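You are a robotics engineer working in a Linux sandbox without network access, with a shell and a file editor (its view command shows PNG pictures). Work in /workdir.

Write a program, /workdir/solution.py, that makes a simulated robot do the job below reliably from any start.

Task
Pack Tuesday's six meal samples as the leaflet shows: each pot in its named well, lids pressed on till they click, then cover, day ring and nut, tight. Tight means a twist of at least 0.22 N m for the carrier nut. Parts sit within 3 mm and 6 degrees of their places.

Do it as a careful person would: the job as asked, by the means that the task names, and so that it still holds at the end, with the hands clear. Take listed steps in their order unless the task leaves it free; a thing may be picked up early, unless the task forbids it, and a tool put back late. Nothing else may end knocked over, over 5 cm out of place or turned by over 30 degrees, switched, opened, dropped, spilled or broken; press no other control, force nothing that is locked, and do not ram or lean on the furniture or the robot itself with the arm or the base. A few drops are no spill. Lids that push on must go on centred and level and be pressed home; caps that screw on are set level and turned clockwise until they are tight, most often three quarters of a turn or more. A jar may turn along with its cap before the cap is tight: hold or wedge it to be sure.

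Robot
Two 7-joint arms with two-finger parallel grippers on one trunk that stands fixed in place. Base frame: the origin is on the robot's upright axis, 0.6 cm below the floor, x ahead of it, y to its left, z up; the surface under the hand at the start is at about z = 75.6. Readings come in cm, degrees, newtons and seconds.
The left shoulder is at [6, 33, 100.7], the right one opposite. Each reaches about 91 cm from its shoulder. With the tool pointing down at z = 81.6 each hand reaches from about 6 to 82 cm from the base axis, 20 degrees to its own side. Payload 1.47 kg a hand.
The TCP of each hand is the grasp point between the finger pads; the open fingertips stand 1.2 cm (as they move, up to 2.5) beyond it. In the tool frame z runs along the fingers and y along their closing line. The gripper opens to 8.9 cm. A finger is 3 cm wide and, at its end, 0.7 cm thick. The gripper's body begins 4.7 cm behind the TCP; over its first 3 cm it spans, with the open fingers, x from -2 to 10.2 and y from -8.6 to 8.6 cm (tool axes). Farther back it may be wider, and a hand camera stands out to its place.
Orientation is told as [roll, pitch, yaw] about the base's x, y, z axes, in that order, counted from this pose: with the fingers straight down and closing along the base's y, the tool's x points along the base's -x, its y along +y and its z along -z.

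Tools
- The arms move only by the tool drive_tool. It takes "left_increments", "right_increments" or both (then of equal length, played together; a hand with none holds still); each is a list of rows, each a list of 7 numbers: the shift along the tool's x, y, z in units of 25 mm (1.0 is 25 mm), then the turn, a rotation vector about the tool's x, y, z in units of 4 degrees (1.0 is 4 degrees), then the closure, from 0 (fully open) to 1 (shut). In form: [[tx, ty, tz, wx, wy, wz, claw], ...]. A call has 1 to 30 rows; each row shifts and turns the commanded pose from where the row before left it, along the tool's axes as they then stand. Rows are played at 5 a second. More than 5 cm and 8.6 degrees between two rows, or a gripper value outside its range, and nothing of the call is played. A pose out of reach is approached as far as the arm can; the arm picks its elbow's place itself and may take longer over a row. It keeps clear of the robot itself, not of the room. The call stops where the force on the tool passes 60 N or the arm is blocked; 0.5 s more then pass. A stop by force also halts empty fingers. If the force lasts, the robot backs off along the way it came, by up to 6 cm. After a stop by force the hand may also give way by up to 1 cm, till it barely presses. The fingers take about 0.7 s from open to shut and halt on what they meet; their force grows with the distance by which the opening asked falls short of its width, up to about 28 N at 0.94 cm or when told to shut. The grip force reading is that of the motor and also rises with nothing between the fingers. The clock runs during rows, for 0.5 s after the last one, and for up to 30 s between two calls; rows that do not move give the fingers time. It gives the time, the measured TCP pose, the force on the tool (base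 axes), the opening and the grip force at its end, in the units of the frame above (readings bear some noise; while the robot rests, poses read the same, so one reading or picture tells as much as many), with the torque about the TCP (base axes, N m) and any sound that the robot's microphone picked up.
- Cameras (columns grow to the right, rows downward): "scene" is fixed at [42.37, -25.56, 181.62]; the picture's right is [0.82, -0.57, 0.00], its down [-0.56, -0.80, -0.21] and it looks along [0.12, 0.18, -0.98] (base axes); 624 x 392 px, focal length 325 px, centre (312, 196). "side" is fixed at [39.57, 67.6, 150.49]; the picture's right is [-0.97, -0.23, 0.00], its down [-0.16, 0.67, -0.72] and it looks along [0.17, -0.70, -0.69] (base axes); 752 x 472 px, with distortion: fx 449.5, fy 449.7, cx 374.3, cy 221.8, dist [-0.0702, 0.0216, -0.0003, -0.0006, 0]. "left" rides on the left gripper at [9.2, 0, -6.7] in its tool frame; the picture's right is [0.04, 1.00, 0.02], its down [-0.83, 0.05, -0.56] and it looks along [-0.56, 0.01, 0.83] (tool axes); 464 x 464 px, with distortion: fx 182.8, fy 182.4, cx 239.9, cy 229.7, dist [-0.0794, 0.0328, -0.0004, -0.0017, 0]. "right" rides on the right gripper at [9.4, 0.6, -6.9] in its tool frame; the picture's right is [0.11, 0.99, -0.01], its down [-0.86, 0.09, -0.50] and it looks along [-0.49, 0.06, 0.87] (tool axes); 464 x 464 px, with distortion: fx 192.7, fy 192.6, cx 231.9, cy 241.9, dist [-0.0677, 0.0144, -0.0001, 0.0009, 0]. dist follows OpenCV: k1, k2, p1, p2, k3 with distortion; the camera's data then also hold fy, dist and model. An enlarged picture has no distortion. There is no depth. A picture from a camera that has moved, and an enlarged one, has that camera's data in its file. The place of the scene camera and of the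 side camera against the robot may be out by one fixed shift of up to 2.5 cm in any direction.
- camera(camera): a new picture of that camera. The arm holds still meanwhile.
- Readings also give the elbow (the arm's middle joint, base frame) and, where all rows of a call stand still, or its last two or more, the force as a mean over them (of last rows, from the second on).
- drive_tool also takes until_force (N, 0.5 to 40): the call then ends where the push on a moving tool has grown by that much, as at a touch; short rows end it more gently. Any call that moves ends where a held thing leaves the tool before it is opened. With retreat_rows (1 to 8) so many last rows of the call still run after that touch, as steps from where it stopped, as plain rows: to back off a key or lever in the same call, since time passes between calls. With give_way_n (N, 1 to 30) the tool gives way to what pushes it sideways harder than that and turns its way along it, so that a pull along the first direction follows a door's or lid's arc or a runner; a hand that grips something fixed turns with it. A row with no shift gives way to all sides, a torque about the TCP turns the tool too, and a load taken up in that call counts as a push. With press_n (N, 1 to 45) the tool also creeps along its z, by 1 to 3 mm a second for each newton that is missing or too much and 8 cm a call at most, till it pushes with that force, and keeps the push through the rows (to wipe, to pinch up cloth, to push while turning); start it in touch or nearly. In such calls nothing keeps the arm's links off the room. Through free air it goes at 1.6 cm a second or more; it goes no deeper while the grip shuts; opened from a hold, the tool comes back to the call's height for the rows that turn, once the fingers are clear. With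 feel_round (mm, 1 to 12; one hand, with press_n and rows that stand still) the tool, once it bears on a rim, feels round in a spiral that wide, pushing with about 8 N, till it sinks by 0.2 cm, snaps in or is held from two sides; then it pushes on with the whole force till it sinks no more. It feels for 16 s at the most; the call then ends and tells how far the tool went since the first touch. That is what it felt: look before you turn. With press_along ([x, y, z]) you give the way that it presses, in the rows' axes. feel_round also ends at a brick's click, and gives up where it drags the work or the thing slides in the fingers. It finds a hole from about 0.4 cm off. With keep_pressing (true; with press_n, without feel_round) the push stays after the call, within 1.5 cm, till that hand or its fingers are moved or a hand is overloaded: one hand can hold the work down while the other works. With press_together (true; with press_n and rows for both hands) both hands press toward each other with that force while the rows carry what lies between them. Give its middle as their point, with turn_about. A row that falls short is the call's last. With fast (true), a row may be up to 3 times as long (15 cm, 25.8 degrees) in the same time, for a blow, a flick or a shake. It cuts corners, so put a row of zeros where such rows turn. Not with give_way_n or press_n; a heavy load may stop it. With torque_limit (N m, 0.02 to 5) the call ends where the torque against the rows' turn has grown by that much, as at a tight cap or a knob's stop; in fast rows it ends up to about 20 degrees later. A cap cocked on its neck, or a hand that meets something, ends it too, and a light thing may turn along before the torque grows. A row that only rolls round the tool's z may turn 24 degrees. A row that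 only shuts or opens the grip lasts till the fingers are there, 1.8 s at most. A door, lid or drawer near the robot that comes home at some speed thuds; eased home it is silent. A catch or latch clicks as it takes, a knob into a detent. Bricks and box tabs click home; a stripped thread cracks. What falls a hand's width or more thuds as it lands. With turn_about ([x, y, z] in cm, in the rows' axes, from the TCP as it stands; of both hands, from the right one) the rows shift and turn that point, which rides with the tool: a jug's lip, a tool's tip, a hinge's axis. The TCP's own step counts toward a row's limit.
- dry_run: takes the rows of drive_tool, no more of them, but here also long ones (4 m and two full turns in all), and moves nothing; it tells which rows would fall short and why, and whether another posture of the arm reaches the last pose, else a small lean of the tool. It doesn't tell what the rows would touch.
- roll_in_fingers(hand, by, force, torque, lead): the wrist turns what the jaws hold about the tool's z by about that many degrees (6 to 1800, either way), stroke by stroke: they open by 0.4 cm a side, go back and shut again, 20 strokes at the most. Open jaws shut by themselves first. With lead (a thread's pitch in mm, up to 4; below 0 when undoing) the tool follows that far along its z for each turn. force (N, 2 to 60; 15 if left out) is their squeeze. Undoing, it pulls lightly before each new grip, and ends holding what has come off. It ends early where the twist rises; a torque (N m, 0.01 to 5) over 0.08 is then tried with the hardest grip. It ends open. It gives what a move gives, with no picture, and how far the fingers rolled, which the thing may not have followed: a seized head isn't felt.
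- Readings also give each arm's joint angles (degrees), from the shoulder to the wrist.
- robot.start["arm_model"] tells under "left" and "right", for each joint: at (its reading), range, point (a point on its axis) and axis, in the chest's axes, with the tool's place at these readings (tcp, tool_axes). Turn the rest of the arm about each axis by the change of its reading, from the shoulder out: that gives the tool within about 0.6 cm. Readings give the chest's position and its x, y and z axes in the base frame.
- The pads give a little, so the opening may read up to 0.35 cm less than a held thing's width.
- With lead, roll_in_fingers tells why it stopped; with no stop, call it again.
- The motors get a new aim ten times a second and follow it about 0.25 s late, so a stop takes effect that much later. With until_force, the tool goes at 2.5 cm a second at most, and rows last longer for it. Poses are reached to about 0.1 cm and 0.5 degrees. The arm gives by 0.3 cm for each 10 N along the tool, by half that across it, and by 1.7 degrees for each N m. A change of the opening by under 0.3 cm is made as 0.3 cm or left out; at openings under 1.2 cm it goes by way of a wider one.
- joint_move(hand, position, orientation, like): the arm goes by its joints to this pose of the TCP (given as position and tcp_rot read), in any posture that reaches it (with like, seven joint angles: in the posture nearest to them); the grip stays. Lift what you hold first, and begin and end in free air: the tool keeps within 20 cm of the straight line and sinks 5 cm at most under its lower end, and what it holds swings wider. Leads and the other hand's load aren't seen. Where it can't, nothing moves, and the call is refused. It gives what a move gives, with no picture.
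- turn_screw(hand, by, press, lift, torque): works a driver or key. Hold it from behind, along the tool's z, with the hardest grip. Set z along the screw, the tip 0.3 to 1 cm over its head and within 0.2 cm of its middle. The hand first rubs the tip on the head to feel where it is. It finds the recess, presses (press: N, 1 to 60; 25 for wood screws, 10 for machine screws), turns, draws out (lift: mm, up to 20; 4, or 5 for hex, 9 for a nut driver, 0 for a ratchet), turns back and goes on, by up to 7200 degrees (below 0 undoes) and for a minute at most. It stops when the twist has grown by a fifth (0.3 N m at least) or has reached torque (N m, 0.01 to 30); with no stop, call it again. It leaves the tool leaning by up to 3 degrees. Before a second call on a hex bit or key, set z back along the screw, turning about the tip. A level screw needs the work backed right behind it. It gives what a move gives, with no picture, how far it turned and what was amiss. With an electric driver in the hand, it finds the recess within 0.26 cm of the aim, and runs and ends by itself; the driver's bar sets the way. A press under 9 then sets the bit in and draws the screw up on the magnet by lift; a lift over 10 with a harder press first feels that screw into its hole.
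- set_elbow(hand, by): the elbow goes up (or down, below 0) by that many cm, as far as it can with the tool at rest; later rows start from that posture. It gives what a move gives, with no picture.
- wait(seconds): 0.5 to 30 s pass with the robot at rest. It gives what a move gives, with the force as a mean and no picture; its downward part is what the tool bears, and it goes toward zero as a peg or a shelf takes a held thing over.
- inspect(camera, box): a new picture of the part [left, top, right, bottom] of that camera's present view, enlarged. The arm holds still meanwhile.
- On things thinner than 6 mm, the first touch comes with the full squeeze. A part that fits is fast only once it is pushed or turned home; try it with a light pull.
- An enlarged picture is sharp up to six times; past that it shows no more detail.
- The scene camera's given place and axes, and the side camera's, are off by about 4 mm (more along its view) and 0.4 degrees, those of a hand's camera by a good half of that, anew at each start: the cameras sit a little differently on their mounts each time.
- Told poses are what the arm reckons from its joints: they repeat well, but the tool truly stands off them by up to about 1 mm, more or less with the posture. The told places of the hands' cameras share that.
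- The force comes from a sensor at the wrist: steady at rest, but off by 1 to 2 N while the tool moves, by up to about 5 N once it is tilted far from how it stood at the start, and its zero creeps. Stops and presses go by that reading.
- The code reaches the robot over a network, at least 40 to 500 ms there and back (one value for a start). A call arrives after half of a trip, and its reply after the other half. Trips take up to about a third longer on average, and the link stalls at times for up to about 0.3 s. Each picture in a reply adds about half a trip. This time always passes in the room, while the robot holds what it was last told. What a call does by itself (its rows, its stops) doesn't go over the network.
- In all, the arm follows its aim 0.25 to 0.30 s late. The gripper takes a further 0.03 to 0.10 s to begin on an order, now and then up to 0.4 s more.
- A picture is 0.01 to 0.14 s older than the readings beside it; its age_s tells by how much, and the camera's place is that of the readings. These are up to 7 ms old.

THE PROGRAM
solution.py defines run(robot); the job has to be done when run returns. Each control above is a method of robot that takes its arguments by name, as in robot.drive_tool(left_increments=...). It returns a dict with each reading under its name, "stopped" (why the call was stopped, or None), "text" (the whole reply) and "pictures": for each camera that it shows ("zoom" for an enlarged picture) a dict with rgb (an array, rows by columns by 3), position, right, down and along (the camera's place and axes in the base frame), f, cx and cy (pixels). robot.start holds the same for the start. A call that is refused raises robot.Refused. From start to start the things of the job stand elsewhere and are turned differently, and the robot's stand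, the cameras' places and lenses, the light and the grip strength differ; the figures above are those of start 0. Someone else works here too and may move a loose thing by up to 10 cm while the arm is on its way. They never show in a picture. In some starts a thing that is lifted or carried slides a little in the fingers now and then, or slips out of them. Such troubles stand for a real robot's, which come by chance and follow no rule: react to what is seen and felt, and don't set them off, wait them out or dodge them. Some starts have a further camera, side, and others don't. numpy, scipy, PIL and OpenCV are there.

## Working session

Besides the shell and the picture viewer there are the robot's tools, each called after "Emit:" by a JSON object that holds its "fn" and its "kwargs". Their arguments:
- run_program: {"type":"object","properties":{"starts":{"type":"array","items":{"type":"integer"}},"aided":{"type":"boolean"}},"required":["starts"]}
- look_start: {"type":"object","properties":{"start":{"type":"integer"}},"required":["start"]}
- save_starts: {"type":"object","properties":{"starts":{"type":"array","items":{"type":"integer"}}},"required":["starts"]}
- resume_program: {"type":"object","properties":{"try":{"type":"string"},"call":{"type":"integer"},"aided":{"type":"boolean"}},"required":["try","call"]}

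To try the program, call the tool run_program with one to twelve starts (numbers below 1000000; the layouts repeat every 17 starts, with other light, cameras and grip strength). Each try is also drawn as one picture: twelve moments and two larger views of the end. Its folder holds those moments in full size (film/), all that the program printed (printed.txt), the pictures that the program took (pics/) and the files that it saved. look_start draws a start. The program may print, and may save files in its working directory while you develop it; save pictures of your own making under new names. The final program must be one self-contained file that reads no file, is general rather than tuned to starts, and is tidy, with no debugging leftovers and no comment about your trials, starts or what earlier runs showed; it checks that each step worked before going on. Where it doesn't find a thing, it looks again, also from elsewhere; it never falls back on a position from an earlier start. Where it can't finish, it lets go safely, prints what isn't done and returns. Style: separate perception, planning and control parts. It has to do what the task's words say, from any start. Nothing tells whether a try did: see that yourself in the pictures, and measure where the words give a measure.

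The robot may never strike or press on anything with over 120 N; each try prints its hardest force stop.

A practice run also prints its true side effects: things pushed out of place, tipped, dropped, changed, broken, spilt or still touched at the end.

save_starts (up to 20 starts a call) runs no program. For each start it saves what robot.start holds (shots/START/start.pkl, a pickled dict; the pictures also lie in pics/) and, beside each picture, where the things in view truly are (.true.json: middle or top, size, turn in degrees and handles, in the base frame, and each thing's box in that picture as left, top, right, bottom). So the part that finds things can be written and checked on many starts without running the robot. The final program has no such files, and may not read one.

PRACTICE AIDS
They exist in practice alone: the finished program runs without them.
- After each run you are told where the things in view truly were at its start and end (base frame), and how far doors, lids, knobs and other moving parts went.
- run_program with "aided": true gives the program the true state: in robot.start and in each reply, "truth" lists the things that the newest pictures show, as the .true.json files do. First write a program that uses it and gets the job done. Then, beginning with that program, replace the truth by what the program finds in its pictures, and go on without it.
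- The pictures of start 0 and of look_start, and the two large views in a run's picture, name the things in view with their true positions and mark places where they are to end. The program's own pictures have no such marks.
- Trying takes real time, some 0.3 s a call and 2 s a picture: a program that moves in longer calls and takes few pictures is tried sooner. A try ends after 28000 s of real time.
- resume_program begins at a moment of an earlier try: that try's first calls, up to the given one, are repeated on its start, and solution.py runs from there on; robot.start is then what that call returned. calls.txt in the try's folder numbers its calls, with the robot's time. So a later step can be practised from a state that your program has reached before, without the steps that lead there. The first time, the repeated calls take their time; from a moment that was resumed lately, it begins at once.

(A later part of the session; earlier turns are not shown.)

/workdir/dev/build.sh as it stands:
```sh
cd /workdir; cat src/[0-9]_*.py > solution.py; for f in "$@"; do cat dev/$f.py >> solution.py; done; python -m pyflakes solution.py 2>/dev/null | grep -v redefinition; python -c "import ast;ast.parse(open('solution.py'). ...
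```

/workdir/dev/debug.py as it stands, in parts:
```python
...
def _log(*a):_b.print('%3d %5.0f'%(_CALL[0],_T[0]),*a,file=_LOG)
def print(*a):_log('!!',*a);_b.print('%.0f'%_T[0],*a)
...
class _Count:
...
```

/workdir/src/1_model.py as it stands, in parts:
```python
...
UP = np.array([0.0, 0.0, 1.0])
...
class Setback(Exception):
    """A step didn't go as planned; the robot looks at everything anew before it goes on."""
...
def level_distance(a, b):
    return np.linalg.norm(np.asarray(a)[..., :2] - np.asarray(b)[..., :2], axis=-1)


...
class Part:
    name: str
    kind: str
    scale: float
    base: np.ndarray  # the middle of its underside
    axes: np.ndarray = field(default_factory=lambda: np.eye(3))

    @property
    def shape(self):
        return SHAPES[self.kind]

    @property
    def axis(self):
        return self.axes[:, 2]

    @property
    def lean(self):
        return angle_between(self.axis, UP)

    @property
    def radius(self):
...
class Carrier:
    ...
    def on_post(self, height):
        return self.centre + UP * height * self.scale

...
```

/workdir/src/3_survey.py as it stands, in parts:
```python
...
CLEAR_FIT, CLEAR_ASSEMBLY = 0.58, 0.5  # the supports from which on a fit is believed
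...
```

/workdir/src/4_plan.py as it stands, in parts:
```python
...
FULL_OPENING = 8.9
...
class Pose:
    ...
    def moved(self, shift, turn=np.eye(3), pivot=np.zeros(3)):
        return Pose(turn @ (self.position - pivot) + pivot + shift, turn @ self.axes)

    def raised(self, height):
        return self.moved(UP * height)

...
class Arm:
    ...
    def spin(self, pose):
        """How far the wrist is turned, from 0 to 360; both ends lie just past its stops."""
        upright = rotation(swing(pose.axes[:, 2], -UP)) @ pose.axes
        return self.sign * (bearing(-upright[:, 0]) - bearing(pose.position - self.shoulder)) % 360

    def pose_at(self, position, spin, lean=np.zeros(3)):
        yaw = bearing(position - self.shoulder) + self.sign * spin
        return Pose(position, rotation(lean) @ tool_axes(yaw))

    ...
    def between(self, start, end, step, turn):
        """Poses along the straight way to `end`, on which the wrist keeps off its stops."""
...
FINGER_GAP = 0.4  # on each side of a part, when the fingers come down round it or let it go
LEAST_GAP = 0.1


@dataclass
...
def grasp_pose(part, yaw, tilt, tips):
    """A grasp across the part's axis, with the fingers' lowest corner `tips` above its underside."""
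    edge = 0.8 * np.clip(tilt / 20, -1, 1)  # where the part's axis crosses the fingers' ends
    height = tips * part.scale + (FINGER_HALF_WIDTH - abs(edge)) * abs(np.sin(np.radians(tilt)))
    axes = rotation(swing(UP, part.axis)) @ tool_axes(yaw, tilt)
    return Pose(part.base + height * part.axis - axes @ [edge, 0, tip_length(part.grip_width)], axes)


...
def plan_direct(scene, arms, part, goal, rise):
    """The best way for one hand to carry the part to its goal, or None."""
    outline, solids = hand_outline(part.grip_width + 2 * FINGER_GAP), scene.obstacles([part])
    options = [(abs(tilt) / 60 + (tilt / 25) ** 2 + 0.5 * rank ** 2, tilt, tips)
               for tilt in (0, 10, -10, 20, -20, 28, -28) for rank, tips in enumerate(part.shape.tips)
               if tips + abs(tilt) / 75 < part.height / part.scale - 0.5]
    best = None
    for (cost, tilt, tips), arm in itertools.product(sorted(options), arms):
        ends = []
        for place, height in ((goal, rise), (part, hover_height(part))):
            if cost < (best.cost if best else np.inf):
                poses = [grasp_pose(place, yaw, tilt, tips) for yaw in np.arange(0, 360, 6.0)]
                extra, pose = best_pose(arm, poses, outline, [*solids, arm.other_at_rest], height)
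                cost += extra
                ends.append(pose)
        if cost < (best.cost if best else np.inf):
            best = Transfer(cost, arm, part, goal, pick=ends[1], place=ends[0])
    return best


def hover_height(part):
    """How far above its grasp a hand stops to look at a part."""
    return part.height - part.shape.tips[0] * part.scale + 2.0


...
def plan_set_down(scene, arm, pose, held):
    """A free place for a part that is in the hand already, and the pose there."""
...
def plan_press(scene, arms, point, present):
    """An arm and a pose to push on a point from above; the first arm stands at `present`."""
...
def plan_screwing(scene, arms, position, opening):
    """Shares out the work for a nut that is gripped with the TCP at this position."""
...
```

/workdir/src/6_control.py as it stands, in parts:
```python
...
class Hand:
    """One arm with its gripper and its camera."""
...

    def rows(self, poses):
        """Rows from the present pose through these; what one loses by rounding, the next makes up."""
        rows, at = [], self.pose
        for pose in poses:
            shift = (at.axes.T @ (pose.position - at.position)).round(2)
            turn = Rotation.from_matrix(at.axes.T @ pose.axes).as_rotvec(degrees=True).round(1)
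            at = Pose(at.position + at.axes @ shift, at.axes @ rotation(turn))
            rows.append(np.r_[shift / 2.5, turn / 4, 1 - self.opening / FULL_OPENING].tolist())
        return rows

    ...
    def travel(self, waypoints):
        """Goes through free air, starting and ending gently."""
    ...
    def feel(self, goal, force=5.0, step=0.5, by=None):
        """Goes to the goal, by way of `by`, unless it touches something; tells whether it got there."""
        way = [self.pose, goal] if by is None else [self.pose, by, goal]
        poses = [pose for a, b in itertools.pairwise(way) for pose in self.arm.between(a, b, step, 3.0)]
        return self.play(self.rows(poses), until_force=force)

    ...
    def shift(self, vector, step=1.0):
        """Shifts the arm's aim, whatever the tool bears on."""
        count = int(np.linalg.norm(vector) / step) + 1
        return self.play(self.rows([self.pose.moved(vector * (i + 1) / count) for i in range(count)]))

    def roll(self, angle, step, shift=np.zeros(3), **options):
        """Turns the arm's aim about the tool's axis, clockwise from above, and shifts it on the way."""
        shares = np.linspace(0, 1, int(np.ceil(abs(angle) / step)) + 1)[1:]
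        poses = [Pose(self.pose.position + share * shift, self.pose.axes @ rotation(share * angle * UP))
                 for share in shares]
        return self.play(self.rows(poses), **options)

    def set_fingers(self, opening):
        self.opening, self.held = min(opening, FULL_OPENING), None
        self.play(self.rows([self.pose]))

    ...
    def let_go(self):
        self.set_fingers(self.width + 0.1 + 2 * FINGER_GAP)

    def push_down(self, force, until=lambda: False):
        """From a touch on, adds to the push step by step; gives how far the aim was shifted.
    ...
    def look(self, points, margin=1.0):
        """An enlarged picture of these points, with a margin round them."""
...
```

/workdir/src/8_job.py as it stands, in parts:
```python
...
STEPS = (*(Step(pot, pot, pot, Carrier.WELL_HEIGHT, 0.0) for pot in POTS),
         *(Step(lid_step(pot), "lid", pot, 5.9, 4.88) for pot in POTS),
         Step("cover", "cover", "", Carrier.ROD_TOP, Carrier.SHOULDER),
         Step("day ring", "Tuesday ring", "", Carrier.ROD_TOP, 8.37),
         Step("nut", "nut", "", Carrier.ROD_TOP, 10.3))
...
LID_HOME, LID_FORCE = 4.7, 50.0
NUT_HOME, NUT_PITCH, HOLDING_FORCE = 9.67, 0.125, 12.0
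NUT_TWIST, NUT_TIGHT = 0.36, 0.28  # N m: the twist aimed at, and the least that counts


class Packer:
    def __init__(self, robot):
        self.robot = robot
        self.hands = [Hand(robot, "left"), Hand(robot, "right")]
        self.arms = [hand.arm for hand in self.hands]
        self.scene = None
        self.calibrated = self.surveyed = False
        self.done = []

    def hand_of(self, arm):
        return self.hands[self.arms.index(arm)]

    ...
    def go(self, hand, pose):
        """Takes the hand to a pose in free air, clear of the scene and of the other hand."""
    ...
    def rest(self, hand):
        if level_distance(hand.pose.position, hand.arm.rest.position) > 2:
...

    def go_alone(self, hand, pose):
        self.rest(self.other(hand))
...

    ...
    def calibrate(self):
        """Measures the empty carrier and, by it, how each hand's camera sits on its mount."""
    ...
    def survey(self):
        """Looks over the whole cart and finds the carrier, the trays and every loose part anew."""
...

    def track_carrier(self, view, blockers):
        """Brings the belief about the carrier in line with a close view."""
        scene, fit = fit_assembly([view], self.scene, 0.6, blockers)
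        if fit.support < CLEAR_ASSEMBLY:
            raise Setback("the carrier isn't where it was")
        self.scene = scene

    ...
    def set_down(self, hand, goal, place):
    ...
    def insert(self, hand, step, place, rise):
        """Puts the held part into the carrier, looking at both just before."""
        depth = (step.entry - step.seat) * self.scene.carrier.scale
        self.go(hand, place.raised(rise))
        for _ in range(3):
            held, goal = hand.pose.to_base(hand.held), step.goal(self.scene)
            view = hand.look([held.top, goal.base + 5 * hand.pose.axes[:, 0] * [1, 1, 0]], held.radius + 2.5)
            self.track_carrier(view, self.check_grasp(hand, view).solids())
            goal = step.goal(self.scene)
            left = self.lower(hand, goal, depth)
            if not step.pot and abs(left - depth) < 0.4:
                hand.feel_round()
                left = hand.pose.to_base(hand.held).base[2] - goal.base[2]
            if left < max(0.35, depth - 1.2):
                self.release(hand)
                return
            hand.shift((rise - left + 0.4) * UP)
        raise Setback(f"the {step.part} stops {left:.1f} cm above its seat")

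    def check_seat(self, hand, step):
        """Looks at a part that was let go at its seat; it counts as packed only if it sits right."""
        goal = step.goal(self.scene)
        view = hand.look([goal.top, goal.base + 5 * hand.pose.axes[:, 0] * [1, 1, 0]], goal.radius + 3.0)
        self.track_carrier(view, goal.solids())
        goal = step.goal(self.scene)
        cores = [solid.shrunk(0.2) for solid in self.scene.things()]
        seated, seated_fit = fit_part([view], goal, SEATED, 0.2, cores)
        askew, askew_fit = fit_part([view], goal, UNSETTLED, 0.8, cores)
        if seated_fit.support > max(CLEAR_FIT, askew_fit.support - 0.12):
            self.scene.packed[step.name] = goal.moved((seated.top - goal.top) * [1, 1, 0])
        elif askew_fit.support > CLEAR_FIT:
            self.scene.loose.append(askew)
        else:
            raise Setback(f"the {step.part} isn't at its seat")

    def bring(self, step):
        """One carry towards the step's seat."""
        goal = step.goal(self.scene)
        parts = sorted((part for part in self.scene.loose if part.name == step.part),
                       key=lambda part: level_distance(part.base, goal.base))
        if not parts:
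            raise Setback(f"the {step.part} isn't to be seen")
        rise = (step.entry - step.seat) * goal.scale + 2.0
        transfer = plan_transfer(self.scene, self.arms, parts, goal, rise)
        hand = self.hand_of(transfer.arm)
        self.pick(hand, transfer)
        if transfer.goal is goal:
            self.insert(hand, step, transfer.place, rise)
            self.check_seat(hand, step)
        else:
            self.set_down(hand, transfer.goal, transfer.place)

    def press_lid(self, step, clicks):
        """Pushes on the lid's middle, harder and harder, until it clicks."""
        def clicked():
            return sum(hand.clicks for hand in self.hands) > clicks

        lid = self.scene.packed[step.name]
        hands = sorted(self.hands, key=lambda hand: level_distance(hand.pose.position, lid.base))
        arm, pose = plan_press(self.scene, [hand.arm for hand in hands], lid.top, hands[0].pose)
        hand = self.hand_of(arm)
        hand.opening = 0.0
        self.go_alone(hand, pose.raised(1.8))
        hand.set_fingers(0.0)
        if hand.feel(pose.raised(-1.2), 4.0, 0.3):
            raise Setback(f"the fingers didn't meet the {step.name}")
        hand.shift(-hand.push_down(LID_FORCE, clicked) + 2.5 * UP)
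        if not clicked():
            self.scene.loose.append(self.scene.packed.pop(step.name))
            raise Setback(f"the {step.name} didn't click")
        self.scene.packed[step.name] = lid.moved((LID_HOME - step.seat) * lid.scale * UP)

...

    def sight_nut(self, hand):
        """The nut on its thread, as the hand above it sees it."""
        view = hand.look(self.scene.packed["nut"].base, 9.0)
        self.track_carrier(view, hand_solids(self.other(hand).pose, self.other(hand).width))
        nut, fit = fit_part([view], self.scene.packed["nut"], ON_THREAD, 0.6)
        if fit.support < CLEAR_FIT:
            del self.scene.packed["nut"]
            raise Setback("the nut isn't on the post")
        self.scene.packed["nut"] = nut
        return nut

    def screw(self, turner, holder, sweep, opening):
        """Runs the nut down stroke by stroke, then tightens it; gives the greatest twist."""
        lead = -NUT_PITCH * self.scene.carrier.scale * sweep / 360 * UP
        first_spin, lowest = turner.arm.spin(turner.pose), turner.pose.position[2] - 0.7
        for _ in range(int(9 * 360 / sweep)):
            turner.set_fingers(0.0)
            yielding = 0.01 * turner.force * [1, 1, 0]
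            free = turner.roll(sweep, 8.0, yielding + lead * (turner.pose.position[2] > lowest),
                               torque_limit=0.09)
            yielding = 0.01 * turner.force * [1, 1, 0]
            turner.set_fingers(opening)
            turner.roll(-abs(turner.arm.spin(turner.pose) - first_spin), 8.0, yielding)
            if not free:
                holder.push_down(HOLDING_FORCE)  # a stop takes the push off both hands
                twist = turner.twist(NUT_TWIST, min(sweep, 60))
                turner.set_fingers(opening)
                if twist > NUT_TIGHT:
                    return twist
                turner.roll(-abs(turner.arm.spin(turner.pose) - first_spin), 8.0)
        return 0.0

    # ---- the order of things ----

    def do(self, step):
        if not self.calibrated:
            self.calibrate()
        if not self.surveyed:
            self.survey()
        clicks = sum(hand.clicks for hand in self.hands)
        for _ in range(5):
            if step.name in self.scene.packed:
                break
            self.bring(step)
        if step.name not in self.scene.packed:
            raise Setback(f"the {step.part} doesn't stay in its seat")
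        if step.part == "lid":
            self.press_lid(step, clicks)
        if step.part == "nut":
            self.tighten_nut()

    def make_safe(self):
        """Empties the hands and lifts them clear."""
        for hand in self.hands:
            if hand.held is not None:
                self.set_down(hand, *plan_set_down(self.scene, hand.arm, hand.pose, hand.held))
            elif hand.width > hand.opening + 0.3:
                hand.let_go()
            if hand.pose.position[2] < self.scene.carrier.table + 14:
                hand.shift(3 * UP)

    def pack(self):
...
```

```bash
cd /workdir && dev/E <<'E'
sub(4,'''               for tilt in (0, 10, -10, 20, -20, 28, -28) for rank''','''               for tilt in GRASP_TILTS for rank''')
sub(4,'''LEAST_GAP = 0.1
''','''LEAST_GAP = 0.1
GRASP_TILTS = (0, 10, -10, 20, -20, 28, -28, 34, 40, -45, -55)
''')
sub(8,'''NUT_TWIST, NUT_TIGHT = 0.36, 0.28  # N m: the twist aimed at, and the least that counts
''','''NUT_TWISTS = (0.38, 0.33, 0.28)  # N m; the lesser ones serve where the pads slip first
ATTEMPTS = 7  # for each step
''')
sub(8,'''        self.calibrated = self.surveyed = False
''','''        self.calibrated = self.surveyed = self.nut_tight = False
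''')
between(8,'    def press_lid(self','    def sight_nut','''    def lids_home(self):
        """Whether as many lids have clicked as are on the pots."""
        lids = sum(part.kind == "lid" for part in self.scene.packed.values())
        return sum(hand.clicks for hand in self.hands) >= lids

    def press_lid(self, step):
        """Pushes on the lid's middle, harder and harder, until it clicks."""
        lid = self.scene.packed[step.name]
        hands = sorted(self.hands, key=lambda hand: level_distance(hand.pose.position, lid.base))
        arm, pose = plan_press(self.scene, [hand.arm for hand in hands], lid.top, hands[0].pose)
        hand = self.hand_of(arm)
        hand.opening = 0.0
        self.go_alone(hand, pose.raised(1.8))
        hand.set_fingers(0.0)
        self.track_carrier(hand.look(lid.top + 5 * hand.facing, 7.0))
        if hand.feel(pose.raised(-1.2), 4.0, 0.3):
            raise Setback(f"the fingers didn't meet the {step.name}")
        hand.shift(-hand.push_down(LID_FORCE, self.lids_home) + 2.5 * UP)
        if not self.lids_home():
            del self.scene.packed[step.name]
            raise Setback(f"the {step.name} didn't click")
        lid = self.scene.packed[step.name]
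        self.scene.packed[step.name] = lid.moved((LID_HOME - step.seat) * lid.scale * UP)

    def hold_carrier(self, hand, pose):
        """Bears down on the carrier's plate, so that the carrier can't turn along with the nut."""
        if hand.feel(pose.raised(0.5)):
            hand.feel(pose.raised(-1.0), 4.0, 0.3)
        if np.linalg.norm(hand.pose.position - pose.position) > 0.85:
            raise Setback("the fingers didn't come to rest on the carrier's plate")
        hand.push_down(HOLDING_FORCE)

    def tighten_nut(self):
        """Screws the nut down with one hand while the other holds the carrier."""
        nut = self.scene.packed["nut"]
        opening = nut.grip_width + 1.4
        position = grasp_pose(nut, 0, 0, 0.55).position
        plan = plan_screwing(self.scene, self.arms, position, opening)
        turner, holder = self.hand_of(plan.turner), self.hand_of(plan.holder)
        above = plan.turner.pose_at(position, np.mean(plan.spins)).raised(3.5)
        turner.opening, holder.opening = opening, 0.0
        self.go_alone(turner, above)
        if not self.nut_tight:
            self.sight_nut(turner)
            self.go(holder, plan.hold.moved(-7 * plan.hold.axes[:, 2]))
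            self.hold_carrier(holder, plan.hold.moved((self.sight_nut(turner).base - nut.base) * [1, 1, 0]))
            start = plan.turner.pose_at(position + self.sight_nut(turner).base - nut.base, plan.spins[0])
            turner.travel([start.raised(3.0)])
            if not (turner.feel(start.raised(1.8)) and turner.feel(start)):
                raise Setback("the fingers met something on their way down to the nut")
            self.nut_tight = self.screw(turner, holder, abs(plan.spins[1] - plan.spins[0]), opening)
            turner.shift(3.5 * UP)
            turner.travel([above])
            holder.back_off(8.0)
            self.rest(holder)
        short = self.sight_nut(turner).base[2] - self.scene.carrier.on_post(NUT_HOME)[2]
        if short > 0.28 or not self.nut_tight:
            self.nut_tight = False
            raise Setback(f"the nut isn't tight; it stands {short:.1f} cm above the day ring")

''')
sub(8,'''then tightens it; gives the greatest twist."""''','''then tightens it; tells whether it took the twist."""''')
between(8,'            turner.set_fingers(opening)\n            turner.roll(-abs(turner.arm.spin(turner.pose) - first_spin), 8.0, yielding)',None,'''            turner.set_fingers(opening)
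            turner.roll(-abs(turner.arm.spin(turner.pose) - first_spin), 8.0, yielding)
            if not free:
                break
        holder.push_down(HOLDING_FORCE)  # a stop takes the push off both hands
        for twist in NUT_TWISTS:
            tight = turner.twist(twist, 39)
            turner.set_fingers(opening)
            if tight:
                return True
            turner.roll(-abs(turner.arm.spin(turner.pose) - first_spin), 8.0)
        return False

    # ---- the order of things ----

    def do(self, step):
        if not self.surveyed:
            self.make_safe()
            if not self.calibrated:
                self.calibrate()
            self.survey()
            self.look_at_seat(step)
        for _ in range(5):
            if step.name not in self.scene.packed:
                self.bring(step)
        if step.name not in self.scene.packed:
            raise Setback(f"the {step.part} doesn't stay in its seat")
        if step.part == "lid":
            self.press_lid(step)
        if step.part == "nut":
            self.tighten_nut()
        if not self.lids_home():
            raise Setback("a lid has come loose")

    def make_safe(self):
        """Empties the hands and draws them back from what they touch."""
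        for hand in self.hands:
            if hand.held is not None:
                try:
                    self.set_down(hand, *plan_set_down(self.scene, hand.arm, hand.pose, hand.held))
                except Setback as setback:
                    print(f"setting down: {setback}")
            if hand.held is not None:
                hand.feel(hand.pose.raised(self.scene.carrier.table - hand.pose.position[2]))
            if hand.width > hand.opening + 0.3:
                hand.let_go()
            if self.scene and hand.pose.position[2] < self.scene.carrier.table + 15:
                hand.back_off(4.0)

    def attempt(self, action, *arguments):
        """Tries an action, looking at everything anew after each setback; tells whether it worked."""
        for _ in range(ATTEMPTS):
            try:
                action(*arguments)
                return True
            except (Setback, self.robot.Refused) as setback:
                print(f"Setback: {setback}.")
                self.surveyed = False
        return False

    def withdraw(self):
        self.make_safe()
        for hand in self.hands if self.scene else ():
            self.rest(hand)

    def pack(self):
        for step in STEPS[len(self.done):]:
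            if not self.attempt(self.do, step):
                break
            self.done.append(step)
        self.attempt(self.withdraw)


def run(robot):
    packer = Packer(robot)
    packer.pack()
    left = [step.name for step in STEPS if step not in packer.done]
    print("Not done: " + ", ".join(left) if left else "All is packed and the nut is tight.")
''')
sub(8,"def track_carrier(self, view, blockers):","def track_carrier(self, view, blockers=()):")
sub(8,"5 * hand.pose.axes[:, 0] * [1, 1, 0]","5 * hand.facing",0)
sub(8,'''    def bring(self, step):''','''    def look_at_seat(self, step):
        """A part that is missing from the cart may have been left in its seat, or fallen into it."""
        needed = sum(later.part == step.part and later.name not in self.scene.packed for later in STEPS)
        found = sum(part.name == step.part for part in self.scene.loose)
        if step.name not in self.scene.packed and found < needed:
            goal = step.goal(self.scene)
            if transfer := plan_direct(self.scene, self.arms, goal, goal, hover_height(goal)):
                hand = self.hand_of(transfer.arm)
                hand.opening = FULL_OPENING
                self.go_alone(hand, transfer.place.raised(hover_height(goal) + 4))
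                self.check_seat(hand, step)

    def bring(self, step):''')
sub(8,'''            self.scene.loose.append(askew)
        else:
            raise Setback(f"the {step.part} isn't at its seat")
''','''            self.scene.loose.append(askew)
        return max(seated_fit.support, askew_fit.support) > CLEAR_FIT
''')
sub(8,'''"""Looks at a part that was let go at its seat; it counts as packed only if it sits right."""''','''"""Tells whether the part is at its seat; it counts as packed only if it sits right."""''')
sub(8,'''            self.insert(hand, step, transfer.place, rise)
            self.check_seat(hand, step)
''','''            self.insert(hand, step, transfer.place, rise)
            if not self.check_seat(hand, step):
                raise Setback(f"the {step.part} isn't at its seat")
''')
sub(6,'''    def roll(self''','''    def back_off(self, distance):
        """Takes any push off the tool and draws it back along its fingers."""
        self.shift(1.2 * UP)
        self.feel(self.pose.moved(-distance * self.pose.axes[:, 2]), 10.0)

    def roll(self''')
sub(6,'''    def rows(self, poses):''','''    @property
    def facing(self):
        """The side, seen from above, on which the camera rides."""
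        return self.pose.axes[:, 0] * [1, 1, 0]

    def rows(self, poses):''')
E
cat >> dev/debug.py <<'E'
_look=Hand.look
_TR={}
_cg=_Count.__getattr__
def _g(s,n):
    f=_cg(s,n)
    def h(**k):
        r=f(**k)
        for t in (r.get('truth') or []):
            if t.get('tilt',0)>4 and n=='inspect' and _sys._getframe(2).f_code.co_name=='view':_log('TRUE',t['name'],t['centre'],'tilt',t['tilt'])
        return r
    return h
_Count.__getattr__=_g
E
bash dev/build.sh debug
```

```text
(no output)
```

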